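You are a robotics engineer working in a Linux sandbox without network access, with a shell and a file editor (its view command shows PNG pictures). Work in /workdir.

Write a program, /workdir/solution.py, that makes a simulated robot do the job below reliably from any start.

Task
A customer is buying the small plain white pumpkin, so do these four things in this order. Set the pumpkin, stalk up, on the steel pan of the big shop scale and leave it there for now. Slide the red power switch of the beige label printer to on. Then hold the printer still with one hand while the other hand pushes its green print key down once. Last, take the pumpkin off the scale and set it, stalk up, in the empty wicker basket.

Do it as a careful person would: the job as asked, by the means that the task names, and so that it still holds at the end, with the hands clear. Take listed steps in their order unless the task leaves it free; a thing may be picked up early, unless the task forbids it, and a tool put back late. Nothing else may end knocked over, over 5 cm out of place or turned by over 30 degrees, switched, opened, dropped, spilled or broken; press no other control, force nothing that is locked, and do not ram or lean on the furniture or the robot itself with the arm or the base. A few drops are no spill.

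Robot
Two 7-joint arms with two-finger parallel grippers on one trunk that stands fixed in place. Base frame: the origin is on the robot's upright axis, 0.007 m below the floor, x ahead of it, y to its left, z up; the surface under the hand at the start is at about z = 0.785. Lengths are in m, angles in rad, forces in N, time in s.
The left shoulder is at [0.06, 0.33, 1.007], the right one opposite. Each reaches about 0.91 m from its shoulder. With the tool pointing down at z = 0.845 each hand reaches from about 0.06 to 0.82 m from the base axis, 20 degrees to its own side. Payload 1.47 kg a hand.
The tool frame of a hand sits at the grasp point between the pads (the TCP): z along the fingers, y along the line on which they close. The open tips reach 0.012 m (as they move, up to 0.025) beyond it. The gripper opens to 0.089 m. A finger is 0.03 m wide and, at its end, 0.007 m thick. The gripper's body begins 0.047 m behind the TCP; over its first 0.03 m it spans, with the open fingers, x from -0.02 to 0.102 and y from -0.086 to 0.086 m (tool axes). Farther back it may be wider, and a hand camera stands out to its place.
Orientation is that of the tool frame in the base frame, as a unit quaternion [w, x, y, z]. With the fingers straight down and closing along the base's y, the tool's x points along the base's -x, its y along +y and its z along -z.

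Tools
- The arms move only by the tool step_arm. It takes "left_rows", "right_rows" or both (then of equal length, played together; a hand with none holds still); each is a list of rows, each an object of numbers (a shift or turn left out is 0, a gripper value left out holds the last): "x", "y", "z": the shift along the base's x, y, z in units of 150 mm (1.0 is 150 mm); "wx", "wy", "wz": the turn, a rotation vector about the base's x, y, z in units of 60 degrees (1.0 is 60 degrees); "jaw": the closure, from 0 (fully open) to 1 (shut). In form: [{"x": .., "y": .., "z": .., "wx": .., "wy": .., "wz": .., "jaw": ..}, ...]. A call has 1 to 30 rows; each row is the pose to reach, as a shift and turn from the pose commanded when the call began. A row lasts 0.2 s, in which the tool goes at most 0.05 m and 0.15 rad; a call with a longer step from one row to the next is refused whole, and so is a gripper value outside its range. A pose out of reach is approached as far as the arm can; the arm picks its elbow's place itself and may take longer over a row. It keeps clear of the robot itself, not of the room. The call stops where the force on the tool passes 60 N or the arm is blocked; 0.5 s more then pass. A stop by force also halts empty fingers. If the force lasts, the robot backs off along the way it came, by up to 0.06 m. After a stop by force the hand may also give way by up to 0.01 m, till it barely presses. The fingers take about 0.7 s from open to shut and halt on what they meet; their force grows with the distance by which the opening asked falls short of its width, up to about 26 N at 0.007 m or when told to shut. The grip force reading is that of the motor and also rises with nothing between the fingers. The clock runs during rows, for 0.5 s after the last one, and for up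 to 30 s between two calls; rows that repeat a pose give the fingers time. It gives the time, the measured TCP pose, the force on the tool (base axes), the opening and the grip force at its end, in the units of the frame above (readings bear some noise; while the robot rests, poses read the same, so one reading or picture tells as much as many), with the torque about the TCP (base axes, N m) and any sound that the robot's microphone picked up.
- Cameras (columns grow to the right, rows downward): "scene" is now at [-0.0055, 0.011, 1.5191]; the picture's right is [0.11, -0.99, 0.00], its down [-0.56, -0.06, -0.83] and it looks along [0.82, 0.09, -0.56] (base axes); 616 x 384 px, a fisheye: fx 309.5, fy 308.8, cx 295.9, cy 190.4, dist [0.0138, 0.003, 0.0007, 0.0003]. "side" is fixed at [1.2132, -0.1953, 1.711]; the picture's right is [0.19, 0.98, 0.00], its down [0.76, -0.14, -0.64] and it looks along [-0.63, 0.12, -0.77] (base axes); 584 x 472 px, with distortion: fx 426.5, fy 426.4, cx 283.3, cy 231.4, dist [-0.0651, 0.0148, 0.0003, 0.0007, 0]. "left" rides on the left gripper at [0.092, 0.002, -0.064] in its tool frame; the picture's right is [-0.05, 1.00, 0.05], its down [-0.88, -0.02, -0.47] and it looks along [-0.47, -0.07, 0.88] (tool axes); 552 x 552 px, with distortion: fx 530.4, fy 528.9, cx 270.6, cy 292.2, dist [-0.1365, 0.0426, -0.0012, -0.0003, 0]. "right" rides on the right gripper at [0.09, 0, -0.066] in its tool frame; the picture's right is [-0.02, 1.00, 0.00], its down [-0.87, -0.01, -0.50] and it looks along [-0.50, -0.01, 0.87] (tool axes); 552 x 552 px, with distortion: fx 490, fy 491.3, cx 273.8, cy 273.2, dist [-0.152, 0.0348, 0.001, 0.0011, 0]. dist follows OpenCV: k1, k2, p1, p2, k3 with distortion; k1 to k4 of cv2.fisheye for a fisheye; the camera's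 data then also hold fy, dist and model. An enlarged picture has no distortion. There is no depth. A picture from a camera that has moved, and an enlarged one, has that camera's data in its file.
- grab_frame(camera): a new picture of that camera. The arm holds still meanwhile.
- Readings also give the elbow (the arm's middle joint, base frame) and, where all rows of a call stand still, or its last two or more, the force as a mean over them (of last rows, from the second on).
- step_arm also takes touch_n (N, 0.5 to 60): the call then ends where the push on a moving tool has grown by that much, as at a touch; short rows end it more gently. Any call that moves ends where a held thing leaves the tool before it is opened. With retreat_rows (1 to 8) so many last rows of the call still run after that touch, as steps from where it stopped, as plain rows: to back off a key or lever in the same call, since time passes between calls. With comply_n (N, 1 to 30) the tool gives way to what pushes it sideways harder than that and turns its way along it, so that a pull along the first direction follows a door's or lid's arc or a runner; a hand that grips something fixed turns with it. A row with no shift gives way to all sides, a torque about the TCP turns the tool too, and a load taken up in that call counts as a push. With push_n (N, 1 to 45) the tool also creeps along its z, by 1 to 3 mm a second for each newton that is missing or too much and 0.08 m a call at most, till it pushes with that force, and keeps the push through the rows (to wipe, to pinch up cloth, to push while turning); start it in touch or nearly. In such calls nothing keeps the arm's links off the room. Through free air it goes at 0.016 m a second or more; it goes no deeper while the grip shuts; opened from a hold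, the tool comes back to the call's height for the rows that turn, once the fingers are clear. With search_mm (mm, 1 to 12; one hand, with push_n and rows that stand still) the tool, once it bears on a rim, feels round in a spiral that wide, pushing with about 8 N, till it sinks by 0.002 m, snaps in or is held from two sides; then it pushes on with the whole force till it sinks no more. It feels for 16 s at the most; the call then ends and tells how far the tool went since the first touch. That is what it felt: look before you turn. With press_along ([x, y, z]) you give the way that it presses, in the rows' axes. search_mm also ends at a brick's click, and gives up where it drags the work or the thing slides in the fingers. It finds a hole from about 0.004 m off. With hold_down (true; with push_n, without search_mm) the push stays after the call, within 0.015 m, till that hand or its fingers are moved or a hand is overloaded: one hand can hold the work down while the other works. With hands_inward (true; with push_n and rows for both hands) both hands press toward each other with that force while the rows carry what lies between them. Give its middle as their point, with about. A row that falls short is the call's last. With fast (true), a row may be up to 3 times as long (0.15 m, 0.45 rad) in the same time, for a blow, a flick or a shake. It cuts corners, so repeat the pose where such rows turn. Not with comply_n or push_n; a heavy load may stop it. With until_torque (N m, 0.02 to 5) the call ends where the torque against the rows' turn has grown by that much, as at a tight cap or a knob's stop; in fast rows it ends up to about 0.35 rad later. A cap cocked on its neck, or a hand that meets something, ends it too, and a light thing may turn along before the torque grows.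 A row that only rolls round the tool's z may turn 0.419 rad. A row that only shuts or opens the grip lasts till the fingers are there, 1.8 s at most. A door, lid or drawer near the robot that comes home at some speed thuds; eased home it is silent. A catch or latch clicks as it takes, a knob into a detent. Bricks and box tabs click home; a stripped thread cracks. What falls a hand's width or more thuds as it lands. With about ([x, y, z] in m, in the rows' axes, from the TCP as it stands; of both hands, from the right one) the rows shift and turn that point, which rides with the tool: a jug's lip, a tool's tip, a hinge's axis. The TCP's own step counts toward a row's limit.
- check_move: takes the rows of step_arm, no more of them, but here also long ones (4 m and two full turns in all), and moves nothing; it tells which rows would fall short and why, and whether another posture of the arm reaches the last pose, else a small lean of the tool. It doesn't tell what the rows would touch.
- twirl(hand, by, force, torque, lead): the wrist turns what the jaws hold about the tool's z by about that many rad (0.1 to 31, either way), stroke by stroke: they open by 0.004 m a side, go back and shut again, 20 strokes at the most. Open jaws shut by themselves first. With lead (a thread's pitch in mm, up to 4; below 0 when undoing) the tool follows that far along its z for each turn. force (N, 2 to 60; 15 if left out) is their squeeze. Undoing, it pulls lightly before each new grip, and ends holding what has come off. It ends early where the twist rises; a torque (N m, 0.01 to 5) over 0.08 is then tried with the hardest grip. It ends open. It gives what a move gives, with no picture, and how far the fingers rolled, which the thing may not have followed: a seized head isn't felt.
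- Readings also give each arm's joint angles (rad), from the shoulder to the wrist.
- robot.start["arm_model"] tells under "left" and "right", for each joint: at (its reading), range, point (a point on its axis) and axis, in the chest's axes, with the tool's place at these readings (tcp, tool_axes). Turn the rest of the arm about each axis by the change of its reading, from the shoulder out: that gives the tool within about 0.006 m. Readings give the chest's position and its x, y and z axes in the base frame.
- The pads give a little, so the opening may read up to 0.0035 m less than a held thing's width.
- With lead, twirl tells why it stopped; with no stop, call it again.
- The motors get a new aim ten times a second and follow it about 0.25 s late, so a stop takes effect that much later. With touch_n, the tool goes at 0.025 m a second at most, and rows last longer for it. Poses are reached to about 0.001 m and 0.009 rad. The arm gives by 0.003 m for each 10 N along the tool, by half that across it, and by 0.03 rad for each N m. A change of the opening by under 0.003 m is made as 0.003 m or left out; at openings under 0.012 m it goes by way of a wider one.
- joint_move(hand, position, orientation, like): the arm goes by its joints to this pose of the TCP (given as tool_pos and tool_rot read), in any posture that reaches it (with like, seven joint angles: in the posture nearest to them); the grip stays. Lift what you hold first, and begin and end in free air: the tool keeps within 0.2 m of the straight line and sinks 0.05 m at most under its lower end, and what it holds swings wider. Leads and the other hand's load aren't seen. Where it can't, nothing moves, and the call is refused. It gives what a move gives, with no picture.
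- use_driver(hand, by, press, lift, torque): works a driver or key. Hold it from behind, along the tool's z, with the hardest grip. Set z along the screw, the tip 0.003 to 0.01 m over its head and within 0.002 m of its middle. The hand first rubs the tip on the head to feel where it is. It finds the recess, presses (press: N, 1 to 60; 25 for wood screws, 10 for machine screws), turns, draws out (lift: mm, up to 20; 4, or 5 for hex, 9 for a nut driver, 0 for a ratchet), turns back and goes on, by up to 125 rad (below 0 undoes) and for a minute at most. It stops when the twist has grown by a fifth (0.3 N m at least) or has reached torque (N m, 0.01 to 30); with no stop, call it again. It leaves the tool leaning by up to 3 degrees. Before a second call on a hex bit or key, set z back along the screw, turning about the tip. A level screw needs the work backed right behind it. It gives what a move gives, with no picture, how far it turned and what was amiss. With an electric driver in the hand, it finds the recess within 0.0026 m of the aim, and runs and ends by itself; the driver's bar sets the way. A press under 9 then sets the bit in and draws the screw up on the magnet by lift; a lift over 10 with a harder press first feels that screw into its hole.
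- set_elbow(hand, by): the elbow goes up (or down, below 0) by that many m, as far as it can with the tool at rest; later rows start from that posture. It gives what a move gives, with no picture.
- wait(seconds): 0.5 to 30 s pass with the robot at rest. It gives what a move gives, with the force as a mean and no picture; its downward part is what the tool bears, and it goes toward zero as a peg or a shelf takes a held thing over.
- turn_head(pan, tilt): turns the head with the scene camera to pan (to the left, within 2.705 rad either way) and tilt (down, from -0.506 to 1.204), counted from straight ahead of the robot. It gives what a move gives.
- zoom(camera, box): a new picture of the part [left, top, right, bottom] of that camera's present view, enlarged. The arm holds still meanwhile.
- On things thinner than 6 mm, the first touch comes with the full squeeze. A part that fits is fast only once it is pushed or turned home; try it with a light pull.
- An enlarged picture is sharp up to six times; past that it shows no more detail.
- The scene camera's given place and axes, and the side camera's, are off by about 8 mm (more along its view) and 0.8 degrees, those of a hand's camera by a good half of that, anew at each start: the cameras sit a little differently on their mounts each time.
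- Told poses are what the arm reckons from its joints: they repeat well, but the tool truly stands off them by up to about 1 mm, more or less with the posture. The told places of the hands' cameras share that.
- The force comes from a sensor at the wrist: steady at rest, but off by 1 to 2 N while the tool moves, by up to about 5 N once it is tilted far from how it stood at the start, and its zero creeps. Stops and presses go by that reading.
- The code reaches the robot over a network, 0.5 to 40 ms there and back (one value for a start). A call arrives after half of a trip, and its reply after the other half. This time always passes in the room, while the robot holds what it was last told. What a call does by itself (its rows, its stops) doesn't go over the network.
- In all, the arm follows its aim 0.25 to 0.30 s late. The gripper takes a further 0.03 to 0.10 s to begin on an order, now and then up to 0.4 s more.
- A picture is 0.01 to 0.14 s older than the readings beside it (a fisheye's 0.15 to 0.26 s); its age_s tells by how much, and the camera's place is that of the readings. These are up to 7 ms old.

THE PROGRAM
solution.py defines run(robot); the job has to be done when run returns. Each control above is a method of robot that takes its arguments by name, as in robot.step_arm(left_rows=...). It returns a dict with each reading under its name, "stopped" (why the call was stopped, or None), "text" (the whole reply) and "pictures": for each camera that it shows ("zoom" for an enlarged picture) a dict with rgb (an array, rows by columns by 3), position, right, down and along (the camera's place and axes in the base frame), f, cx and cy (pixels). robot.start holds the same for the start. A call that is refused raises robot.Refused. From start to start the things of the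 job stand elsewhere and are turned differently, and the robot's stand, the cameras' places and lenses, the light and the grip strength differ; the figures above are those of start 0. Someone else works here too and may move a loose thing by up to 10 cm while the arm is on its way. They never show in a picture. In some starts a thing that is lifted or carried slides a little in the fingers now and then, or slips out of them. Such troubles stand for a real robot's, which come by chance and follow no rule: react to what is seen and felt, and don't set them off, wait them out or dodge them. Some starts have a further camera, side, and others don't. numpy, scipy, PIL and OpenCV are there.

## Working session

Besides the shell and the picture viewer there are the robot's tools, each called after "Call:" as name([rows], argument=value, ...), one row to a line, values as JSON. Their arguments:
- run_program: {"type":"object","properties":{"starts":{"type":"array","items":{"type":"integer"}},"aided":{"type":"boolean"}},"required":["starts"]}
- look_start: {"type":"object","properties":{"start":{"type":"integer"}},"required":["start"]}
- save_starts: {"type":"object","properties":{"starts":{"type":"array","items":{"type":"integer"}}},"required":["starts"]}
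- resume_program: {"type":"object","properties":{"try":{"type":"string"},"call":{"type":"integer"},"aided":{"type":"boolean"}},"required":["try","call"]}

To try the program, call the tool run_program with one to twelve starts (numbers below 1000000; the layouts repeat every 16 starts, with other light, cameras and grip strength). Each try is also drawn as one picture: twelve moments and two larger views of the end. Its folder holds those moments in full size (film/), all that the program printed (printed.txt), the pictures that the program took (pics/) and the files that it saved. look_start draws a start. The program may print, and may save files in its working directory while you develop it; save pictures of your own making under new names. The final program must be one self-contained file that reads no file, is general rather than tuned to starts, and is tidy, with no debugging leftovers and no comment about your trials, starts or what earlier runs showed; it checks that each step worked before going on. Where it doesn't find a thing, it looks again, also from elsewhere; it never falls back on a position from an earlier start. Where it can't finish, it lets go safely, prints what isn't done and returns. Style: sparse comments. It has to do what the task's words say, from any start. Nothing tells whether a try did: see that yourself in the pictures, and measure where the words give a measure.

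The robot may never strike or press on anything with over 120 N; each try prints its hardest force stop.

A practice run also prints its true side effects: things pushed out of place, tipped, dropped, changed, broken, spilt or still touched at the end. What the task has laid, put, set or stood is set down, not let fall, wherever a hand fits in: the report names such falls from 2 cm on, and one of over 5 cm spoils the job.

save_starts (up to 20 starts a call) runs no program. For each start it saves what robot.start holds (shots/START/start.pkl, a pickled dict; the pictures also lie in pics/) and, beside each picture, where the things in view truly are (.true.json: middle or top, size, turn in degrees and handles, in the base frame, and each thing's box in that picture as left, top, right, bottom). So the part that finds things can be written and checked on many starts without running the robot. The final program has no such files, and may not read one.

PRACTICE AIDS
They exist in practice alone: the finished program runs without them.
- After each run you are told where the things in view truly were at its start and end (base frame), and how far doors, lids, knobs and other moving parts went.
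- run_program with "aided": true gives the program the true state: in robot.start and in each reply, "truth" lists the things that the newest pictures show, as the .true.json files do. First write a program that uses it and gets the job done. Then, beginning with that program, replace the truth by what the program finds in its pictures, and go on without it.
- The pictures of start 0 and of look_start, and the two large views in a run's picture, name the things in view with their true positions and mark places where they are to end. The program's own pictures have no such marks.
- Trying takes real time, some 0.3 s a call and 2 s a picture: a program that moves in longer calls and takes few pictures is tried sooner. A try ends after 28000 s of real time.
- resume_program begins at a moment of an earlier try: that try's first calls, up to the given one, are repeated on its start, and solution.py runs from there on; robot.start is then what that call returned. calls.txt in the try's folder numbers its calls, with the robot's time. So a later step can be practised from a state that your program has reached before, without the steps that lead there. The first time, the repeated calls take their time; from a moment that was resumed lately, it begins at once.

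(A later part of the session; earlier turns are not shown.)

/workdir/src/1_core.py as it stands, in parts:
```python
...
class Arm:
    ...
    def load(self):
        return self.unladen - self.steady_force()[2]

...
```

```bash
cd /workdir && cat dev/logwrap.py; python3 - <<'E'
import pickle,numpy as np,glob
np.set_printoptions(suppress=True,precision=2,linewidth=200)
for d in ['runs/017_start40','runs/017_start39']:
    L=pickle.load(open(d+'/log.pkl','rb')); print(d)
    for i,(n,p,r) in enumerate(L['looks']):
        print(i,n[0],r['tag'][:25].ljust(25),np.array(r[n+'_tool_pos']),np.array(r[n+'_joint angles']),np.array(r[n+'_elbow']))
E
```

```text
import pickle as _pickle, time as _time, traceback as _tb, sys as _sys
np.set_printoptions(suppress=True, precision=4, linewidth=200)
_LOG = {'looks': []}
_keep = Arm.keep
def _logged_keep(self, picture):
    if self.views:
        f = _sys._getframe(2)
        r = {k: v for k, v in self.readings.items() if k not in ('pictures', 'arm_model', 'text')}
        r['tag'] = f.f_back.f_code.co_name + '/' + f.f_code.co_name
        _LOG['looks'].append((self.name, picture, r))
    return _keep(self, picture)
Arm.keep = _logged_keep
_run = run
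def run(robot):
    _LOG['start'] = dict(robot.start)
    try:
        _run(robot)
    except Exception:
        print(_tb.format_exc()[-1500:])
    finally:
        _pickle.dump(_LOG, open('log.pkl', 'wb'))
runs/017_start40
0 r survey/survey             [ 0.49 -0.5   1.38] [-0.18 -0.24 -0.01  1.38 -0.38  1.39  0.68] [ 0.04 -0.33  1.3 ]
1 r survey/survey             [ 0.31 -0.52  1.41] [-0.19 -0.51 -0.12  1.36 -0.34  1.72  0.33] [-0.04 -0.32  1.29]
2 r survey/survey             [ 0.32 -0.41  1.41] [ 0.06 -0.52 -0.18  1.26 -0.07  1.87 -0.05] [-0.04 -0.34  1.29]
3 r survey/survey             [ 0.54 -0.33  1.37] [ 0.03 -0.32  0.01  1.54 -0.1   1.17  0.27] [ 0.02 -0.33  1.3 ]
4 r survey/survey             [ 0.35 -0.28  1.41] [ 0.2  -0.44 -0.08  1.23  0.12  1.85 -0.1 ] [-0.02 -0.35  1.29]
5 r survey/survey             [ 0.51 -0.14  1.36] [ 0.27 -0.37  0.04  1.67  0.19  1.   -0.23] [ 0.   -0.34  1.3 ]
6 r survey/survey             [ 0.35 -0.11  1.39] [ 0.51 -0.34 -0.14  1.31  0.47  1.76 -0.62] [ 0.02 -0.36  1.3 ]
7 l survey/survey             [0.48 0.51 1.38] [-0.15 -0.2  -0.02  1.29 -0.44  1.5   0.64] [0.05 0.33 1.3 ]
8 l survey/survey             [0.31 0.53 1.41] [-0.17 -0.48 -0.12  1.31 -0.41  1.78  0.29] [-0.03  0.32  1.29]
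9 l survey/survey             [0.32 0.42 1.42] [ 0.07 -0.48 -0.18  1.2  -0.14  1.91 -0.1 ] [-0.03  0.34  1.29]
10 l survey/survey             [0.54 0.34 1.37] [ 0.05 -0.29  0.01  1.49 -0.18  1.22  0.27] [0.02 0.33 1.3 ]
11 l survey/survey             [0.36 0.29 1.42] [ 0.2  -0.41 -0.07  1.18  0.04  1.87 -0.15] [-0.01  0.35  1.3 ]
12 l survey/survey             [0.51 0.16 1.37] [ 0.27 -0.36  0.06  1.64  0.09  1.01 -0.2 ] [0.01 0.34 1.3 ]
13 l survey/survey             [0.36 0.12 1.39] [ 0.5  -0.32 -0.12  1.27  0.39  1.74 -0.65] [0.03 0.36 1.3 ]
14 r survey/survey             [ 0.42 -0.15  1.08] [ 0.45 -0.26  0.02  1.97  0.    1.42 -1.33] [ 0.04 -0.34  1.3 ]
15 r survey/survey             [ 0.42 -0.41  1.08] [-0.26 -0.37  0.04  2.07  0.01  1.44  1.57] [ 0.01 -0.31  1.3 ]
16 l survey/survey             [0.42 0.15 1.08] [ 0.42 -0.26  0.04  1.97  0.01  1.43 -1.35] [0.04 0.34 1.3 ]
17 l survey/survey             [0.42 0.41 1.08] [-0.24 -0.37  0.02  2.07  0.01  1.44  1.57] [0.01 0.32 1.3 ]
18 r search/look_down          [ 0.3  -0.2   0.89] [ 0.35 -0.85 -0.23  3.05  0.56  0.76 -1.46] [-0.11 -0.41  1.24]
19 r g/pick                    [ 0.33 -0.19  0.81] [ 0.53 -0.18 -0.34  2.81  0.82  0.69 -1.71] [ 0.07 -0.35  1.3 ]
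20 r search/look_down          [ 0.75 -0.08  0.99] [ 0.81  0.61 -0.61  1.48  0.61  0.61 -0.35] [ 0.22 -0.2   1.22]
21 r search/look_down          [0.29 0.   0.89] [ 1.07 -0.34 -0.11  2.9   0.08 -0.02 -0.07] [ 0.04 -0.37  1.3 ]
22 l g/printer_stands          [0.33 0.12 0.91] [ 0.5  -0.54 -0.06  2.81  0.71  0.73 -1.61] [-0.03  0.38  1.29]
23 r g/printer_stands          [ 0.42 -0.03  0.9 ] [0.25 0.47 0.37 1.64 0.13 1.52 2.13] [ 0.23 -0.27  1.25]
24 l search/look_down          [0.3  0.07 0.9 ] [ 0.49 -0.63  0.6   2.98  0.93  0.21 -0.63] [-0.07  0.37  1.27]
25 l search/look_down          [0.3  0.07 0.9 ] [ 0.49 -0.64  0.6   2.99  0.93  0.21 -0.63] [-0.08  0.37  1.27]
26 r g/printer_stands          [ 0.33 -0.07  0.9 ] [ 1.57 -0.83 -1.22  2.85 -0.2   0.34 -1.03] [ 0.11 -0.53  1.22]
27 l g/printer_stands          [0.39 0.1  0.92] [ 0.22 -0.11  0.11  2.35  0.64  1.1  -1.31] [0.08 0.32 1.3 ]
28 r search/look_down          [ 0.75 -0.08  0.99] [ 2.96 -0.61 -2.48  1.5  -0.55  0.57  0.33] [ 0.26 -0.34  1.22]
29 r g/pick                    [ 0.76 -0.08  0.91] [ 2.95 -0.9  -2.32  1.32 -0.93  0.78  0.56] [ 0.31 -0.34  1.16]
30 r search/look_down          [0.48 0.15 0.89] [ 2.82 -1.37 -1.53  1.94 -1.79  1.1   0.89] [ 0.35 -0.37  1.07]
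31 r search/look_down          [0.48 0.15 1.07] [ 2.88 -1.19 -1.24  1.72 -1.5   1.34  0.74] [ 0.33 -0.35  1.13]
32 l search/look_down          [0.67 0.19 1.08] [-0.25  0.11  0.5   1.84 -0.15  0.64  0.08] [0.14 0.33 1.29]
33 l search/look_down          [0.57 0.36 1.08] [-0.42 -0.32  0.35  2.26  0.13  0.61 -0.12] [0.03 0.29 1.3 ]
34 l search/look_down          [0.37 0.36 1.08] [-0.31 -1.11  0.17  2.72  0.23  0.95 -0.21] [-0.17  0.25  1.18]
35 l search/look_down          [0.28 0.21 1.08] [ 0.11 -1.4   0.21  2.78  0.38  1.2  -0.39] [-0.22  0.35  1.11]
36 l search/look_down          [0.38 0.04 1.08] [ 0.09 -0.67  0.55  2.44  0.53  0.74 -0.41] [-0.09  0.32  1.27]
37 l search/look_down          [0.58 0.03 1.08] [-0.26 -0.01  0.79  1.96 -0.06  0.6   0.02] [0.1 0.3 1.3]
38 r survey/survey             [ 0.49 -0.5   1.38] [-0.18 -0.25 -0.01  1.38 -0.38  1.39  0.68] [ 0.04 -0.33  1.3 ]
39 r survey/survey             [ 0.31 -0.52  1.41] [-0.19 -0.51 -0.12  1.37 -0.34  1.72  0.34] [-0.04 -0.32  1.29]
40 r survey/survey             [ 0.32 -0.41  1.41] [ 0.06 -0.51 -0.19  1.25 -0.06  1.88 -0.06] [-0.04 -0.35  1.29]
41 r survey/survey             [ 0.54 -0.32  1.36] [ 0.04 -0.32  0.02  1.55 -0.1   1.16  0.27] [ 0.02 -0.33  1.3 ]
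42 r survey/survey             [ 0.35 -0.28  1.41] [ 0.2  -0.45 -0.08  1.24  0.12  1.84 -0.1 ] [-0.02 -0.35  1.29]
43 r survey/survey             [ 0.51 -0.15  1.36] [ 0.27 -0.37  0.05  1.66  0.18  1.02 -0.22] [ 0.   -0.34  1.3 ]
44 r survey/survey             [ 0.35 -0.11  1.39] [ 0.51 -0.34 -0.14  1.32  0.47  1.75 -0.62] [ 0.02 -0.36  1.3 ]
45 l survey/survey             [0.48 0.51 1.38] [-0.18 -0.2   0.    1.3  -0.43  1.49  0.64] [0.05 0.33 1.3 ]
46 l survey/survey             [0.31 0.53 1.41] [-0.2  -0.46 -0.11  1.3  -0.39  1.78  0.28] [-0.02  0.32  1.29]
47 l survey/survey             [0.32 0.42 1.42] [ 0.04 -0.47 -0.17  1.2  -0.13  1.91 -0.13] [-0.03  0.34  1.29]
48 l survey/survey             [0.54 0.34 1.37] [ 0.02 -0.29  0.04  1.49 -0.18  1.22  0.27] [0.03 0.33 1.3 ]
49 l survey/survey             [0.36 0.29 1.42] [ 0.17 -0.4  -0.05  1.18  0.06  1.87 -0.16] [-0.01  0.34  1.3 ]
50 l survey/survey             [0.51 0.16 1.37] [ 0.27 -0.37  0.05  1.65  0.08  1.01 -0.2 ] [0.01 0.34 1.3 ]
51 l survey/survey             [0.36 0.12 1.39] [ 0.51 -0.32 -0.12  1.27  0.4   1.74 -0.65] [0.03 0.36 1.3 ]
52 r survey/survey             [ 0.42 -0.15  1.08] [ 0.45 -0.26  0.01  1.97  0.    1.43 -1.34] [ 0.04 -0.34  1.3 ]
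53 r survey/survey             [ 0.42 -0.41  1.08] [-0.26 -0.36  0.03  2.07  0.01  1.44  1.57] [ 0.01 -0.31  1.3 ]
54 l survey/survey             [0.42 0.15 1.08] [ 0.45 -0.26  0.02  1.97  0.    1.43 -1.34] [0.04 0.34 1.3 ]
55 l survey/survey             [0.42 0.41 1.08] [-0.26 -0.37  0.03  2.07  0.02  1.44  1.57] [0.01 0.31 1.3 ]
56 r search/look_down          [ 0.75 -0.08  0.99] [-0.15  0.6   0.62  1.5  -0.51  0.58  0.31] [ 0.26 -0.33  1.22]
57 r search/look_down          [ 0.75 -0.08  1.17] [-0.02  0.6   0.65  0.95 -0.41  1.09  0.18] [ 0.26 -0.3   1.23]
58 r search/look_down          [ 0.8  -0.12  1.17] [-0.22  0.49  0.62  1.41 -0.55  0.32  0.34] [ 0.24 -0.34  1.24]
59 l search/look_down          [0.82 0.12 1.13] [-0.04  0.73  0.61  0.95 -0.58  0.88  0.23] [0.29 0.31 1.2 ]
60 l search/look_down          [0.65 0.12 1.18] [-0.39  0.16  0.83  1.53 -0.23  0.93  0.11] [0.15 0.33 1.29]
61 l search/look_down          [ 0.56 -0.05  1.18] [-0.2   0.17  0.94  1.54 -0.24  0.93  0.12] [0.15 0.3  1.29]
62 r search/look_down          [ 0.65 -0.25  1.17] [-0.38 -0.04  0.5   1.73  0.07  0.85 -0.03] [ 0.1  -0.32  1.3 ]
63 r search/look_down          [ 0.83 -0.25  1.12] [-0.14  0.72  0.46  0.9  -0.34  0.93  0.14] [ 0.29 -0.34  1.2 ]
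64 r survey/survey             [ 0.49 -0.5   1.38] [-0.2  -0.24  0.01  1.38 -0.38  1.39  0.68] [ 0.04 -0.33  1.3 ]
65 r survey/survey             [ 0.31 -0.52  1.41] [-0.21 -0.5  -0.12  1.35 -0.32  1.73  0.32] [-0.03 -0.32  1.29]
66 r survey/survey             [ 0.32 -0.41  1.41] [ 0.04 -0.51 -0.18  1.25 -0.06  1.87 -0.06] [-0.04 -0.34  1.29]
67 r survey/survey             [ 0.54 -0.32  1.36] [ 0.02 -0.32  0.03  1.55 -0.1   1.15  0.27] [ 0.02 -0.33  1.3 ]
68 r survey/survey             [ 0.35 -0.28  1.41] [ 0.18 -0.44 -0.07  1.23  0.12  1.85 -0.1 ] [-0.02 -0.35  1.29]
69 r survey/survey             [ 0.51 -0.15  1.36] [ 0.29 -0.38  0.03  1.67  0.18  1.   -0.22] [ 0.   -0.35  1.3 ]
70 r survey/survey             [ 0.35 -0.11  1.39] [ 0.53 -0.33 -0.15  1.31  0.46  1.76 -0.61] [ 0.02 -0.36  1.3 ]
71 l survey/survey             [0.48 0.51 1.38] [-0.2  -0.2   0.01  1.3  -0.43  1.49  0.64] [0.05 0.33 1.3 ]
72 l survey/survey             [0.3  0.53 1.41] [-0.21 -0.47 -0.11  1.3  -0.38  1.78  0.27] [-0.03  0.32  1.29]
73 l survey/survey             [0.32 0.42 1.42] [ 0.03 -0.47 -0.16  1.2  -0.12  1.91 -0.13] [-0.03  0.34  1.29]
74 l survey/survey             [0.54 0.34 1.37] [ 0.01 -0.3   0.04  1.49 -0.17  1.22  0.26] [0.03 0.33 1.3 ]
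75 l survey/survey             [0.36 0.29 1.41] [ 0.2  -0.41 -0.07  1.19  0.04  1.86 -0.15] [-0.01  0.35  1.3 ]
76 l survey/survey             [0.51 0.16 1.37] [ 0.27 -0.36  0.06  1.63  0.08  1.03 -0.2 ] [0.01 0.34 1.3 ]
77 l survey/survey             [0.36 0.11 1.39] [ 0.5  -0.32 -0.12  1.27  0.4   1.74 -0.65] [0.03 0.36 1.3 ]
78 r survey/survey             [ 0.42 -0.15  1.08] [ 0.44 -0.26  0.02  1.97  0.    1.42 -1.34] [ 0.04 -0.34  1.3 ]
79 r survey/survey             [ 0.42 -0.41  1.08] [-0.27 -0.37  0.04  2.07  0.02  1.44  1.57] [ 0.01 -0.31  1.3 ]
80 l survey/survey             [0.42 0.15 1.08] [ 0.43 -0.26  0.03  1.97  0.01  1.43 -1.34] [0.04 0.34 1.3 ]
81 l survey/survey             [0.42 0.41 1.08] [-0.24 -0.37  0.01  2.07  0.01  1.44  1.57] [0.01 0.32 1.3 ]
82 r search/look_down          [ 0.31 -0.2   0.89] [ 0.35 -0.85 -0.23  3.06  0.57  0.75 -1.47] [-0.11 -0.41  1.24]
83 r search/look_down          [ 0.29 -0.18  1.07] [ 0.07 -1.35  0.26  2.77  0.54  1.17 -0.43] [-0.21 -0.34  1.12]
84 r search/look_down          [ 0.48 -0.17  1.07] [-0.22 -0.58  0.5   2.43  0.54  0.69 -0.37] [-0.05 -0.28  1.28]
85 r search/look_down          [ 0.39 -0.01  1.07] [ 0.04 -0.59  0.61  2.4   0.64  0.73 -0.45] [-0.07 -0.3   1.27]
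86 r search/look_down          [ 0.2  -0.02  1.07] [ 0.44 -1.11  0.45  2.66  0.74  1.05 -0.56] [-0.17 -0.41  1.18]
87 r search/look_down          [ 0.1  -0.2   1.07] [ 0.54 -1.85 -0.02  2.79  0.37  1.72 -0.52] [-0.19 -0.48  0.98]
88 r search/look_down          [ 0.18 -0.33  1.07] [-0.03 -1.92 -0.01  2.8   0.02  1.66  0.02] [-0.23 -0.32  0.96]
89 r search/look_down          [ 0.38 -0.33  1.07] [-0.01 -1.05 -0.    2.74  0.04  0.86 -0.  ] [-0.17 -0.33  1.2 ]
90 r survey/survey             [ 0.49 -0.5   1.38] [-0.2  -0.24  0.01  1.37 -0.37  1.4   0.68] [ 0.04 -0.33  1.3 ]
91 r survey/survey             [ 0.31 -0.52  1.41] [-0.21 -0.52 -0.11  1.37 -0.33  1.71  0.33] [-0.04 -0.32  1.29]
92 r survey/survey             [ 0.32 -0.41  1.41] [ 0.05 -0.51 -0.18  1.25 -0.05  1.88 -0.05] [-0.04 -0.34  1.29]
93 r survey/survey             [ 0.54 -0.32  1.36] [ 0.02 -0.32  0.02  1.54 -0.1   1.16  0.27] [ 0.02 -0.33  1.3 ]
94 r survey/survey             [ 0.35 -0.28  1.41] [ 0.18 -0.45 -0.07  1.24  0.12  1.84 -0.1 ] [-0.02 -0.35  1.29]
95 r survey/survey             [ 0.51 -0.15  1.36] [ 0.3  -0.38  0.03  1.67  0.17  1.   -0.21] [ 0.   -0.35  1.3 ]
96 r survey/survey             [ 0.35 -0.11  1.39] [ 0.53 -0.33 -0.15  1.3   0.46  1.76 -0.61] [ 0.02 -0.36  1.3 ]
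97 l survey/survey             [0.48 0.51 1.38] [-0.19 -0.2   0.01  1.29 -0.43  1.49  0.64] [0.05 0.33 1.3 ]
98 l survey/survey             [0.31 0.53 1.41] [-0.21 -0.47 -0.11  1.31 -0.39  1.77  0.27] [-0.03  0.32  1.29]
99 l survey/survey             [0.32 0.42 1.42] [ 0.03 -0.47 -0.17  1.2  -0.12  1.9  -0.13] [-0.03  0.34  1.29]
100 l survey/survey             [0.54 0.34 1.37] [ 0.01 -0.29  0.04  1.5  -0.17  1.22  0.26] [0.03 0.33 1.3 ]
101 l survey/survey             [0.36 0.29 1.42] [ 0.17 -0.41 -0.05  1.18  0.06  1.87 -0.15] [-0.01  0.34  1.3 ]
102 l survey/survey             [0.51 0.16 1.37] [ 0.27 -0.36  0.06  1.63  0.08  1.03 -0.2 ] [0.01 0.34 1.3 ]
103 l survey/survey             [0.36 0.12 1.39] [ 0.51 -0.32 -0.12  1.27  0.4   1.74 -0.65] [0.03 0.36 1.3 ]
104 r survey/survey             [ 0.42 -0.15  1.08] [ 0.43 -0.26  0.03  1.97  0.01  1.43 -1.34] [ 0.04 -0.34  1.3 ]
105 r survey/survey             [ 0.42 -0.41  1.08] [-0.23 -0.37  0.01  2.07  0.    1.44  1.57] [ 0.   -0.32  1.3 ]
106 l survey/survey             [0.42 0.15 1.09] [ 0.44 -0.26  0.02  1.97  0.01  1.43 -1.34] [0.04 0.34 1.3 ]
107 l survey/survey             [0.42 0.41 1.08] [-0.23 -0.37  0.01  2.07  0.01  1.44  1.57] [0.   0.32 1.3 ]
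108 r search/look_down          [ 0.31 -0.2   0.89] [ 0.35 -0.84 -0.23  3.05  0.56  0.75 -1.47] [-0.11 -0.4   1.24]
109 r search/look_down          [ 0.29 -0.18  1.07] [ 0.07 -1.34  0.26  2.77  0.53  1.17 -0.44] [-0.21 -0.33  1.12]
110 r search/look_down          [ 0.48 -0.17  1.07] [-0.23 -0.58  0.5   2.43  0.54  0.69 -0.38] [-0.05 -0.28  1.28]
111 r search/look_down          [ 0.39 -0.01  1.07] [ 0.04 -0.6   0.62  2.4   0.65  0.72 -0.45] [-0.07 -0.3   1.27]
112 r search/look_down          [ 0.2  -0.02  1.07] [ 0.43 -1.11  0.46  2.66  0.75  1.06 -0.57] [-0.17 -0.41  1.18]
113 r search/look_down          [ 0.1  -0.2   1.07] [ 0.54 -1.84 -0.02  2.78  0.37  1.73 -0.51] [-0.19 -0.48  0.98]
114 r search/look_down          [ 0.18 -0.33  1.07] [-0.03 -1.91 -0.    2.79  0.03  1.67  0.03] [-0.23 -0.32  0.96]
115 l search/look_down          [ 0.41 -0.3   1.08] [-1.36 -0.64  2.12  1.37  0.7   0.86 -0.38] [0.06 0.13 1.23]
runs/017_start39
0 r survey/survey             [ 0.48 -0.5   1.37] [-0.13 -0.2  -0.05  1.29 -0.37  1.51  0.66] [ 0.05 -0.33  1.3 ]
1 r survey/survey             [ 0.31 -0.52  1.41] [-0.22 -0.44 -0.12  1.25 -0.32  1.84  0.3 ] [-0.02 -0.32  1.29]
2 r survey/survey             [ 0.31 -0.41  1.41] [ 0.01 -0.43 -0.17  1.13 -0.06  1.99 -0.11] [-0.01 -0.34  1.29]
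3 r survey/survey             [ 0.53 -0.33  1.36] [-0.   -0.27  0.04  1.45 -0.09  1.29  0.25] [ 0.03 -0.33  1.3 ]
4 r survey/survey             [ 0.35 -0.28  1.41] [ 0.14 -0.37 -0.05  1.11  0.11  1.97 -0.13] [ 0.   -0.34  1.3 ]
5 r survey/survey             [ 0.5  -0.15  1.36] [ 0.21 -0.35  0.09  1.59  0.16  1.12 -0.22] [ 0.01 -0.34  1.3 ]
6 r survey/survey             [ 0.35 -0.12  1.39] [ 0.41 -0.28 -0.08  1.22  0.45  1.85 -0.64] [ 0.03 -0.35  1.3 ]
7 l survey/survey             [0.48 0.5  1.38] [-0.16 -0.11 -0.01  1.13 -0.38  1.66  0.61] [0.08 0.33 1.3 ]
8 l survey/survey             [0.3  0.52 1.41] [-0.19 -0.37 -0.11  1.14 -0.38  1.96  0.26] [0.   0.33 1.3 ]
9 l survey/survey             [0.31 0.42 1.42] [ 0.01 -0.37 -0.16  1.02 -0.12  2.08 -0.15] [0.   0.34 1.3 ]
10 l survey/survey             [0.52 0.33 1.37] [ 0.02 -0.23  0.05  1.35 -0.15  1.4   0.25] [0.04 0.33 1.3 ]
11 l survey/survey             [0.34 0.29 1.42] [ 0.13 -0.3  -0.02  0.98  0.04  2.06 -0.17] [0.03 0.34 1.3 ]
12 l survey/survey             [0.5  0.16 1.36] [ 0.2  -0.33  0.12  1.54  0.07  1.19 -0.18] [0.01 0.33 1.3 ]
13 l survey/survey             [0.35 0.13 1.39] [ 0.39 -0.25 -0.04  1.14  0.38  1.89 -0.67] [0.04 0.34 1.3 ]
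14 r survey/survey             [ 0.42 -0.15  1.14] [ 0.45 -0.23  0.01  1.78  0.    1.59 -1.33] [ 0.05 -0.34  1.3 ]
15 r survey/survey             [ 0.42 -0.41  1.14] [-0.22 -0.34  0.    1.88 -0.    1.59  1.58] [ 0.01 -0.32  1.3 ]
16 l survey/survey             [0.42 0.15 1.14] [ 0.46 -0.23  0.01  1.78  0.    1.59 -1.33] [0.05 0.34 1.3 ]
17 l survey/survey             [0.42 0.41 1.14] [-0.21 -0.34 -0.01  1.88  0.    1.6   1.58] [0.01 0.32 1.3 ]
18 r search/look_down          [ 0.35 -0.33  0.96] [-0.22 -1.2   0.26  3.05  0.42  0.79 -0.29] [-0.19 -0.26  1.16]
19 l g/pick                    [ 0.36 -0.32  0.87] [ 1.01  0.8   0.36  1.35 -1.01  0.92  0.83] [0.17 0.11 1.18]
20 r search/look_down          [ 0.35 -0.33  0.95] [-0.18 -1.21  0.24  3.08  0.38  0.75 -0.25] [-0.19 -0.27  1.16]
21 l g/pick                    [ 0.35 -0.33  0.87] [ 0.98  0.77  0.4   1.41 -1.04  0.85  0.78] [0.18 0.12 1.18]
22 l search/look_down          [0.74 0.04 1.06] [ 0.14  0.63  0.44  1.12 -0.38  0.99  0.17] [0.27 0.28 1.22]
23 l search/look_down          [ 0.29 -0.05  0.96] [ 0.35 -0.43  0.7   2.58  0.47  0.46 -0.35] [-0.03  0.33  1.29]
24 r g/printer_stands          [ 0.32 -0.14  0.98] [-0.01 -0.34  0.4   2.31  0.37  1.43 -0.92] [ 0.01 -0.31  1.3 ]
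25 l g/printer_stands          [0.25 0.01 0.96] [ 0.56 -0.74  0.63  2.77  0.09  0.57 -0.9 ] [-0.1   0.39  1.25]
26 r search/look_down          [ 0.28 -0.12  0.95] [ 0.17 -1.2   0.6   2.98  0.89  0.89 -0.61] [-0.2  -0.34  1.16]
27 r search/look_down          [ 0.28 -0.12  0.95] [ 0.18 -1.2   0.61  2.99  0.89  0.89 -0.6 ] [-0.2  -0.35  1.15]
28 l g/printer_stands          [ 0.38 -0.02  0.96] [ 0.7   0.22 -0.21  1.88  0.71  1.46 -1.46] [0.15 0.26 1.28]
29 r g/printer_stands          [ 0.26 -0.11  0.99] [ 0.29 -0.82  0.41  2.61  0.4   1.2  -1.48] [-0.12 -0.36  1.24]
30 l search/look_down          [0.73 0.04 1.06] [ 0.74  0.62 -0.5   1.16  0.3   0.95 -0.15] [0.23 0.21 1.22]
31 l g/pick                    [0.75 0.03 0.97] [ 0.68  0.64 -0.35  1.43  0.29  0.52 -0.82] [0.24 0.21 1.21]
32 l search/look_down          [0.28 0.38 0.96] [ 2.61  1.64 -2.83  3.09  0.4   1.21 -0.31] [-0.19  0.17  1.04]
```

```bash
cd /workdir && ls runs | tail -20; grep -v "^ *[0-9.]* [lr] \(steady_force\|jaw\)" runs/017_start40/trace.txt | cut -c1-170 | head -90
```

```text
012_start13
012_start6
012_start9
013_start6
014_start14
014_start9
015_start14
016_start32
016_start33
016_start34
016_start35
016_start37
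016_start38
017_start33
017_start37
017_start38
017_start39
017_start40
017_start42
018_start40
   2.2 r look_around 3  p [ 0.4616 -0.1933  1.1804] F [0. 0. 0.] w 0.0888 oF -0  
   8.5 l look_around 2  p [0.415  0.204  1.1807] F [0.2 0.  0.1] w 0.0888 oF -0  
  13.4 r look_around 1  p [ 0.4912 -0.5002  1.3756] F [-0.6  0.2  0. ] w 0.0888 oF -0  
  16.0 r look_around 5  p [ 0.3135 -0.521   1.4079] F [-0.3  0.  -0.2] w 0.0888 oF -1  
  18.8 r look_around 6  p [ 0.3218 -0.4106  1.4128] F [-0.4  0.2 -0.1] w 0.0888 oF -1  
  22.4 r look_around 6  p [ 0.5382 -0.3254  1.3653] F [-0.4  0.3  0. ] w 0.0888 oF -1  
  25.1 r look_around 5  p [ 0.351  -0.276   1.4128] F [-0.2 -0.2  0.2] w 0.0888 oF -1  
  28.7 r look_around 6  p [ 0.5097 -0.1447  1.3615] F [-0.2  0.1 -0.1] w 0.0888 oF -0  
  31.5 r look_around 6  p [ 0.3453 -0.112   1.3889] F [ 0.2 -0.4  0.3] w 0.0888 oF -1  
  36.1 l look_around 1  p [0.4816 0.5085 1.3791] F [ 0.7 -0.8 -0.6] w 0.0888 oF 0  
  39.5 l look_around 5  p [0.3057 0.531  1.413 ] F [ 0.7 -0.5 -0.9] w 0.0888 oF 0  
  42.3 l look_around 6  p [0.3214 0.4243 1.4168] F [ 0.3 -0.7 -0.3] w 0.0888 oF -0  
  45.2 l look_around 6  p [0.5378 0.3367 1.3682] F [ 0.8 -0.7 -1. ] w 0.0888 oF 0  
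  48.6 l look_around 5  p [0.3569 0.2885 1.4154] F [ 0.3 -0.6  0.1] w 0.0888 oF 0  
  51.4 l look_around 6  p [0.5133 0.1551 1.3678] F [ 0.2 -0.9  0.2] w 0.0888 oF 0  
  55.0 l look_around 6  p [0.3576 0.116  1.3922] F [ 0.  -0.4  0.2] w 0.0888 oF 0  
SURVEY counter 0.7248 scale [ 0.8256 -0.0696] 7 0.941 0.50; basket [0.3299 0.3138] 6 0.949 0.51; printer [0.3186 0.0321] 2 0.983 1.21; pumpkin [ 0.3228 -0.1615] 161 0.959
 102.1 r travel<look_down 22  p [ 0.3048 -0.1979  0.8934] F [-0.3  0.1  0. ] w 0.0888 oF -0  
 102.9 r travel<look_down 1  p [ 0.3044 -0.1989  0.8949] F [-0.2  0.  -0.3] w 0.0888 oF -0  
SEE pumpkin [ 0.3231 -0.162   0.7248] yaw -4 size 0.953 fit 0.97
 107.5 r travel<plan 5  p [ 0.334  -0.2058  0.8723] F [-0.2  0.2  0.1] w 0.0888 oF -0  
 108.5 r travel<plan 2  p [ 0.3328 -0.2056  0.832 ] F [-0.3  0.  -0.1] w 0.0888 oF -0  
PLAN right lean 16 tilt 31 grasp [ 0.3241 -0.1602  0.7556] side -1 to [ 0.7903 -0.0739  0.8549] top 0.900
 112.6 r pick<bring_pumpkin 6 {'touch_n': 4} p [ 0.3313 -0.1901  0.8068] F [ 0.  -0.2 -0.2] w 0.0888 oF -0  
 116.4 r pick<bring_pumpkin 11 {'touch_n': 5} p [ 0.326  -0.1691  0.7709] F [-0.1  0.  -0.2] w 0.0888 oF -0  
 120.9 r pick<bring_pumpkin 19 {'touch_n': 6} p [ 0.3239 -0.1596  0.7553] F [-0.9  0.8  1.4] w 0.0888 oF -0  TOUCH
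 123.8 r pick<bring_pumpkin 3  p [ 0.3232 -0.1599  0.7668] F [-0.2 -0.2 -2.8] w 0.0816 oF -1  
PICK True lean 16 tilt 31 side -1 grounded True size 0.953 w/s 0.0856 off(tool) [ 5.1 -3.9 -9.3] grip 22.6
 126.5 r carry<bring_pumpkin 4  p [ 0.3246 -0.16    0.7905] F [-0.1 -0.1 -2.6] w 0.0816 oF -0  
 127.3 r carry<bring_pumpkin 1  p [ 0.3249 -0.1599  0.7905] F [-0.1  0.  -2.6] w 0.0816 oF -0  
 132.3 r carry<bring_pumpkin 22  p [ 0.593  -0.1108  0.8582] F [ 0.  -0.1 -2.4] w 0.0816 oF -0  
 136.1 r carry<bring_pumpkin 16  p [ 0.7902 -0.0743  0.9   ] F [-0.1 -0.2 -2.2] w 0.0816 oF -0  
 137.2 r carry<bring_pumpkin 3 {'touch_n': 5} p [ 0.7905 -0.0736  0.8888] F [-0.3 -0.2 -2.4] w 0.0816 oF -0  
 143.6 r set_down<carry 22 {'touch_n': 2} p [ 0.7905 -0.0737  0.8634] F [-0.1 -0.2 -2.5] w 0.0816 oF -0  
 145.8 r set_down<carry 20 {'touch_n': 2} p [ 0.7906 -0.0731  0.8573] F [-0.4  0.  -1.5] w 0.0816 oF -0  TOUCH
 146.6 r set_down<carry 1  p [ 0.7906 -0.0731  0.8573] F [-0.4  0.  -0.8] w 0.0816 oF -0  
 148.7 r set_down<carry 1  p [ 0.7906 -0.073   0.8572] F [-1.4  0.1  2.6] w 0.0816 oF -0  
 153.3 r release<carry 3  p [ 0.7872 -0.0765  0.8618] F [-0.2  0.  -0.8] w 0.0888 oF 0  
 156.6 r release<carry 3  p [ 0.7845 -0.0792  0.8678] F [-0.2  0.3 -0.2] w 0.0888 oF -0  
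 160.8 r release<carry 7  p [ 0.7578 -0.1062  0.9335] F [-0.3  0.  -0.4] w 0.0888 oF -0  
 161.8 r travel<look_down 2  p [ 0.7584 -0.1055  0.9643] F [-0.3 -0.1 -0.4] w 0.0888 oF -0  
 163.5 r travel<look_down 5  p [ 0.7495 -0.0811  0.9936] F [-0.4  0.1 -0.2] w 0.0888 oF -0  
 164.2 r travel<look_down 1  p [ 0.7507 -0.0803  0.9933] F [-0.2  0.   0. ] w 0.0888 oF -0  
SEE pumpkin [ 0.7889 -0.0771  0.8244] yaw -60 size 0.953 fit 1.00
 169.7 r travel<look_down 18  p [0.2895 0.0023 0.8938] F [-0.3 -0.2 -0.4] w 0.0888 oF -0  
 170.4 r travel<look_down 1  p [0.2907 0.0034 0.8938] F [-0.3  0.1 -0.2] w 0.0888 oF -0  
SEE printer [0.3199 0.0336 0.7248] yaw 91.5 size 0.952 fit 1.83 switch -0.031249999999999375
 177.1 r travel<park 22  p [ 0.3143 -0.5543  1.0984] F [-0.4  0.2 -0.3] w 0.0888 oF -0  
 178.7 r travel<park 5  p [ 0.3195 -0.6796  1.1453] F [-0.5  0.4  0. ] w 0.0888 oF -0  
 179.5 r travel<park 1  p [ 0.3196 -0.6793  1.145 ] F [-0.3  0.5 -0.1] w 0.0888 oF -0  
 187.7 l travel<hold_printer 22  p [0.3271 0.1857 0.9409] F [-0.2 -0.5  0.2] w 0.0 oF 0  
 188.9 l travel<hold_printer 3  p [0.3284 0.1195 0.9134] F [ 0.  -0.9  0.4] w 0.0 oF -0  
 189.6 l travel<hold_printer 1  p [0.3282 0.1187 0.914 ] F [-0.3 -0.4  0.4] w 0.0 oF -0  
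STANDS left True fit 1.68 [0.0017 0.0008 0.0006]
 195.1 l hold_printer<switch_on 19 {'touch_n': 3} p [0.329  0.0722 0.837 ] F [-0.2 -0.3  0.3] w 0.0 oF -0  
 198.2 l hold_printer<switch_on 17 {'touch_n': 3} p [0.3289 0.072  0.8253] F [-0.3  0.   0.8] w 0.0 oF -0  TOUCH
 200.3 l bear_down<hold_printer 1  p [0.3289 0.072  0.8253] F [-3.9  2.6 11.9] w 0.0 oF -0  
 201.1 l bear_down<hold_printer 1  p [0.3289 0.0721 0.8253] F [-3.   0.8 12.6] w 0.0 oF -0  
 201.8 l bear_down<hold_printer 1  p [0.3288 0.0721 0.8254] F [-2.9  2.1 16.7] w 0.0 oF -0  
 202.6 l bear_down<hold_printer 1  p [0.3288 0.0721 0.8254] F [-2.7  2.2 16.9] w 0.0 oF -0  
 203.4 l bear_down<hold_printer 1  p [0.3288 0.0722 0.8254] F [-1.4  0.4 17.4] w 0.0 oF -0  
 208.6 r travel<hold_printer 22  p [ 0.4074 -0.1313  0.9393] F [-0.3  0.7 -0.1] w 0.0 oF 17  
 210.0 r travel<hold_printer 4  p [ 0.4238 -0.0316  0.9028] F [-0.4  0.6  0.1] w 0.0 oF 17  
 210.7 r travel<hold_printer 1  p [ 0.4235 -0.032   0.9027] F [-0.5  0.4 -0.3] w 0.0 oF 17  
STANDS right True fit 0.57 [0.001  0.0004 0.0011]
 216.2 r switch_on 19 {'touch_n': 3} p [ 0.3761 -0.0331  0.8257] F [-0.4  0.7  0.1] w 0.0 oF 18  
 218.9 r push_home<switch_on 4  p [ 0.3761 -0.0265  0.826 ] F [-0.3  0.6 -0.3] w 0.0 oF 18  
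 219.7 r push_home<switch_on 1  p [ 0.3765 -0.0261  0.8263] F [-0.8 -2.2  0.7] w 0.0 oF 18  
 220.4 r push_home<switch_on 1  p [ 0.3765 -0.026   0.8263] F [-1.3 -5.7  1.8] w 0.0 oF 17  
 221.2 r push_home<switch_on 1  p [ 0.3765 -0.026   0.8263] F [-0.3 -9.   2.4] w 0.0 oF 18  
 222.0 r push_home<switch_on 1  p [ 0.3767 -0.0249  0.8261] F [ -0.7 -10.8   3.3] w 0.0 oF 17  
 222.7 r push_home<switch_on 1  p [ 0.3765 -0.0225  0.8261] F [ -1.  -10.9   3. ] w 0.0 oF 17  
 223.5 r push_home<switch_on 1  p [ 0.3767 -0.0213  0.826 ] F [ -1.1 -10.8   3.1] w 0.0 oF 18  
 224.3 r push_home<switch_on 1  p [ 0.3764 -0.019   0.8261] F [ -1.4 -10.7   3. ] w 0.0 oF 18  
 225.0 r push_home<switch_on 1  p [ 0.3763 -0.0171  0.8259] F [ -1.5 -10.8   3.3] w 0.0 oF 18  
 225.8 r push_home<switch_on 1  p [ 0.3765 -0.015   0.8261] F [ -1.4 -10.9   3.4] w 0.0 oF 18  
 226.6 r push_home<switch_on 1  p [ 0.3766 -0.013   0.8263] F [ -1.2 -10.6   3.4] w 0.0 oF 18  
 227.3 r push_home<switch_on 1  p [ 0.3766 -0.0109  0.826 ] F [ -1.  -10.7   3.7] w 0.0 oF 18  
 228.1 r push_home<switch_on 1  p [ 0.3767 -0.0107  0.826 ] F [ -1.8 -14.9   4.9] w 0.0 oF 18  
 229.9 r push_home<switch_on 6  p [ 0.3754 -0.0189  0.8256] F [-0.5  0.5 -0.2] w 0.0 oF 18  
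 231.8 r lift_off<switch_on 7  p [ 0.3752 -0.0185  0.8663] F [-0.6  0.6 -0.3] w 0.0 oF 17  
 233.0 r lift_off<switch_on 3  p [ 0.4224 -0.0174  0.9424] F [-0.5  0.6 -0.4] w 0.0 oF 17  
 235.0 l lift_off<switch_on 7  p [0.3255 0.0747 0.8574] F [ 0.2 -0.6  0.6] w 0.0 oF -0  
 236.3 l lift_off<switch_on 3  p [0.3244 0.1212 0.934 ] F [-0.1 -0.2  0.5] w 0.0 oF -1  
 241.4 r travel<park 22  p [ 0.3359 -0.5784  1.114 ] F [-0.4  0.8 -0.4] w 0.0 oF 0  
 242.7 r travel<park 4  p [ 0.3201 -0.6788  1.1441] F [-0.2  0.9 -0.5] w 0.0 oF 0  
 243.5 r travel<park 1  p [ 0.3198 -0.6801  1.1453] F [-0.3  0.8 -0.1] w 0.0 oF 0  
 245.9 l travel<look_down 9  p [0.2991 0.0678 0.8981] F [-0.2 -1.1  0.1] w 0.0 oF -0  
 246.7 l travel<look_down 1  p [0.299  0.0678 0.8979] F [ 0.  -0.9  0. ] w 0.0 oF -0  
SEE printer [0.32   0.0354 0.7248] yaw 91.3 size 0.952 fit 1.79 switch 0.9687500000000013
```

```bash
cd /workdir && cat solution.py; cat runs/018_start40/printed.txt | cut -c1-1500; ls runs/018_start40
```

```text
def run(robot):
    print(robot.start['text'][:1500])
    r = robot.check_move(right_rows=[{"x": -.1, "y": .1}, {"x": -.3, "y": .3}, {"x": -1, "y": .6}])
    print({k: v for k, v in r.items() if k != 'pictures'})
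clock: 352.7
left_tool_pos: [0.3201, 0.68, 1.1438]
left_tool_rot: [-0.068, 0.89, 0.43, 0.135]
left_force: [0.2, -0.8, -0.3]
left_torque: [0.13, 0.02, 0.01]
left_width: 0.0
left_grip_force: 18.8
left_joint angles: [-0.808, -0.37, -0.099, 1.997, -0.042, 1.211, 0.002]
left_elbow: [0.0169, 0.2922, 1.2989]
right_tool_pos: [0.5097, 0.1777, 0.9106]
right_tool_rot: [-0.07, 0.93, 0.286, 0.222]
right_force: [-0.3, 0.3, -2.7]
right_torque: [-0.04, -0.06, -0.04]
right_width: 0.082
right_grip_force: 22.6
right_joint angles: [3.061, -1.304, -1.538, 1.634, -1.693, 1.321, 1.011]
right_elbow: [0.3449, -0.3, 1.0861]
right hand out of reach, approached as far as the arm can: row 7 (row 7: joint 1 at its end (1 is at the shoulder); short by 0.008 m and 0.017 rad)
right joints allow a turn about the tool's z of: [1.92, -4.014]
chest position: [-0.0, 0.0001, 1.0069]
chest axes: [[1.0, 0.0, 0.0], [0.0, 1.0, -0.0001], [0.0, 0.0001, 1.0]]
head pan, tilt: [-0.023, 1.059]
{'stopped': None, 'text': 'right hand would fall short: row 1, 2, 3 (row 1: joint 1 at its end (1 is at the shoulder); short by 0.021 m and 0.0 rad; another posture of the arm reaches the last pose)', 'right hand would fall short': 'row 1, 2, 3 (row 1: joint 1 at its end (1 is at the shoulder); short by 0.021 m and 0.0 rad; another posture of the arm reaches the last pose)'}
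calls.txt
film
film.png
printed.txt
solution.py
```

```bash
cd /workdir && grep -h "PLAN\|PICK\|SEE pump\|SURVEY" runs/017_start38/trace.txt runs/017_start39/trace.txt | cut -c1-200; cat dev/t13.py
```

```text
SURVEY counter 0.7845 scale [ 0.868  -0.1096] -6 1.020 0.41; basket [0.4145 0.4543] -2 1.017 0.45; printer [0.4262 0.0681] 159 1.030 1.35; pumpkin [ 0.2747 -0.3241] 72 1.034 0.90; counter [ 0. -0.] 0 
SEE pumpkin [ 0.2736 -0.3246  0.7845] yaw -92 size 1.025 fit 0.98
PLAN left lean -10 tilt 14 grasp [ 0.2744 -0.3258  0.8159] side -1 to [ 0.5321 -0.1694  0.8159] top 0.851
PICK False lean -10 tilt 14 side -1 grounded False size 1.025 w/s 0.0866 off(tool) [  -0.5    1.1 -103.1] grip 0.0
SEE pumpkin [ 0.2758 -0.3204  0.7842] yaw -91 size 1.025 fit 0.98
PLAN left lean 0 tilt 0 grasp [ 0.2736 -0.3204  0.8156] side -1 to [ 0.4822 -0.1691  0.8159] top 0.851
PICK False lean 0 tilt 0 side -1 grounded False size 1.025 w/s 0.0866 off(tool) [   0.8   -0.3 -109.6] grip 0.0
SEE pumpkin [ 0.28   -0.3221  0.7842] yaw -91 size 1.025 fit 1.00
PLAN right lean 36 tilt 36 grasp [ 0.2772 -0.3268  0.8239] side -1 to [ 0.8192 -0.1383  0.9319] top 0.977
PICK True lean 36 tilt 36 side -1 grounded True size 1.025 w/s 0.0796 off(tool) [-0.3 -7.  -4.5] grip 24.0
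SEE pumpkin [ 0.8238 -0.1429  0.8912] yaw 180 size 1.025 fit 0.98
SEE pumpkin [ 0.8234 -0.1427  0.8919] yaw 180 size 1.025 fit 1.00
PLAN right lean 22 tilt 34 grasp [ 0.8233 -0.1366  0.9272] side 1 to [0.4103 0.4291 0.829 ] top 0.988
PICK True lean 22 tilt 34 side 1 grounded True size 1.025 w/s 0.0854 off(tool) [ 5.3  4.6 -4.6] grip 23.3
SEE pumpkin [0.4137 0.4187 0.7914] yaw -150 size 1.025 fit 0.93
SURVEY counter 0.7808 scale [0.8249 0.0194] 1 1.020 0.48; basket [0.3282 0.392 ] 3 1.017 0.47; printer [ 0.3207 -0.093 ] 157 1.028 1.19; pumpkin [ 0.3942 -0.3289] 34 1.019 0.78; counter [ 0. -0.] 0 1.
SEE pumpkin [ 0.3933 -0.3295  0.7814] yaw -131 size 1.019 fit 0.97
PLAN left lean 22 tilt 34 grasp [ 0.3934 -0.3317  0.8167] side -1 to [0.7841 0.0167 0.9236] top 0.969
PICK False lean 22 tilt 34 side -1 grounded True size 1.019 w/s 0.0873 off(tool) [  1.2  -1.2 -89.2] grip 0.1
SEE pumpkin [ 0.3808 -0.3365  0.7816] yaw -137 size 1.019 fit 1.00
PLAN left lean 22 tilt 34 grasp [ 0.3807 -0.3388  0.8169] side -1 to [0.7841 0.0167 0.9236] top 0.969
PICK True lean 22 tilt 34 side -1 grounded True size 1.019 w/s 0.0854 off(tool) [ 4.8 -3.9 -5.2] grip 23.5
SEE pumpkin [0.7819 0.0181 0.8879] yaw -136 size 1.019 fit 0.90
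SEE pumpkin [0.7817 0.018  0.8879] yaw -136 size 1.019 fit 0.90
PLAN left lean 22 tilt 34 grasp [0.7816 0.0158 0.9232] side -1 to [0.3302 0.3931 0.8252] top 0.986
PICK True lean 22 tilt 34 side -1 grounded True size 1.019 w/s 0.0862 off(tool) [ 4.2 -4.4 -4.6] grip 23.7
SEE pumpkin [0.3284 0.3898 0.7906] yaw -17 size 1.019 fit 0.93
from off import *
def desc(arm,pose):
    z=pose[1][:,2]; return '%s tilt%2d roll%4.1f sp%.3f'%(arm.name[0],np.degrees(np.arccos(-z[2])),arm.chain.bearing(pose)[1],arm.chain.spare_reach(pose))
def mkjob(d):
    arms,T,z,R=cached(d); J=Job.__new__(Job); J.arms=arms; J.jammed=[]; assert J.recognise(R); return J,T
if __name__=='__main__':
  for d in SURVEYS:
    J,T=mkjob(d); o=d[-2:]+' s%.3f'%J.things['pumpkin'].size; t=time.time()
    for sites in ((J.pan_site(),J.basket_site()),(J.basket_site(),None)):
        try: arm,g,goal=J.plan(*sites)
        except Trouble as e: o+=str(e); break
        p=J.things['pumpkin']; gap=[J.room.clearance(placed(g.swept,g.on(x)),x.foot[2]+.012,['pumpkin'])*1e3 for x in (p,goal)]
        path=J.carry_route(arm,g,moved(g.on(p),.035*UP),goal)
        o+=' || e%d %s g%d > %s g%d %s top%.2f'%(g.lean,desc(arm,g.on(p)),gap[0],desc(arm,g.on(goal))[9:],gap[1],np.int32(J.things['scale' if sites[1] else 'basket'].local(goal.foot)[:2]*1001),max(q[0][2] for q in path)-J.room.counter); J.things['pumpkin']=goal
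    print(o,'%.1fs'%(time.time()-t)); pr=J.things['printer']; way=yawed(pr.yaw)[:,1]; o='   yaw%4d'%np.degrees(wrap(pr.yaw)); t=time.time()
    for spots_,push,stroke in ((grid(.011,(.02,.04),PRINTER_TOP),sliding(finger_postures(pr.yaw),pr),[-.006*way,.02*way]),(grid(.011,(-.02,-.04),PRINTER_TOP),pressing(finger_postures(pr.yaw),pr.at(KEY)),[.008*UP,-.005*UP])):
        w=next(two_handed(J.room,J.arms,pr.at(spots_),*push,stroke),None)
        o+=' || NONE' if w is None else ' || hold %s y%.1f push %s y%.1f gap%d'%(desc(*w[:2])[:-8],w[1][1][2,1],desc(*w[2:])[:-8],w[3][1][2,1],1e3*gap_between(placed(SHUT_HAND,w[1]),placed(SHUT_HAND,moved(w[3],stroke[1]))))
    print(o,'%.1fs'%(time.time()-t))
```

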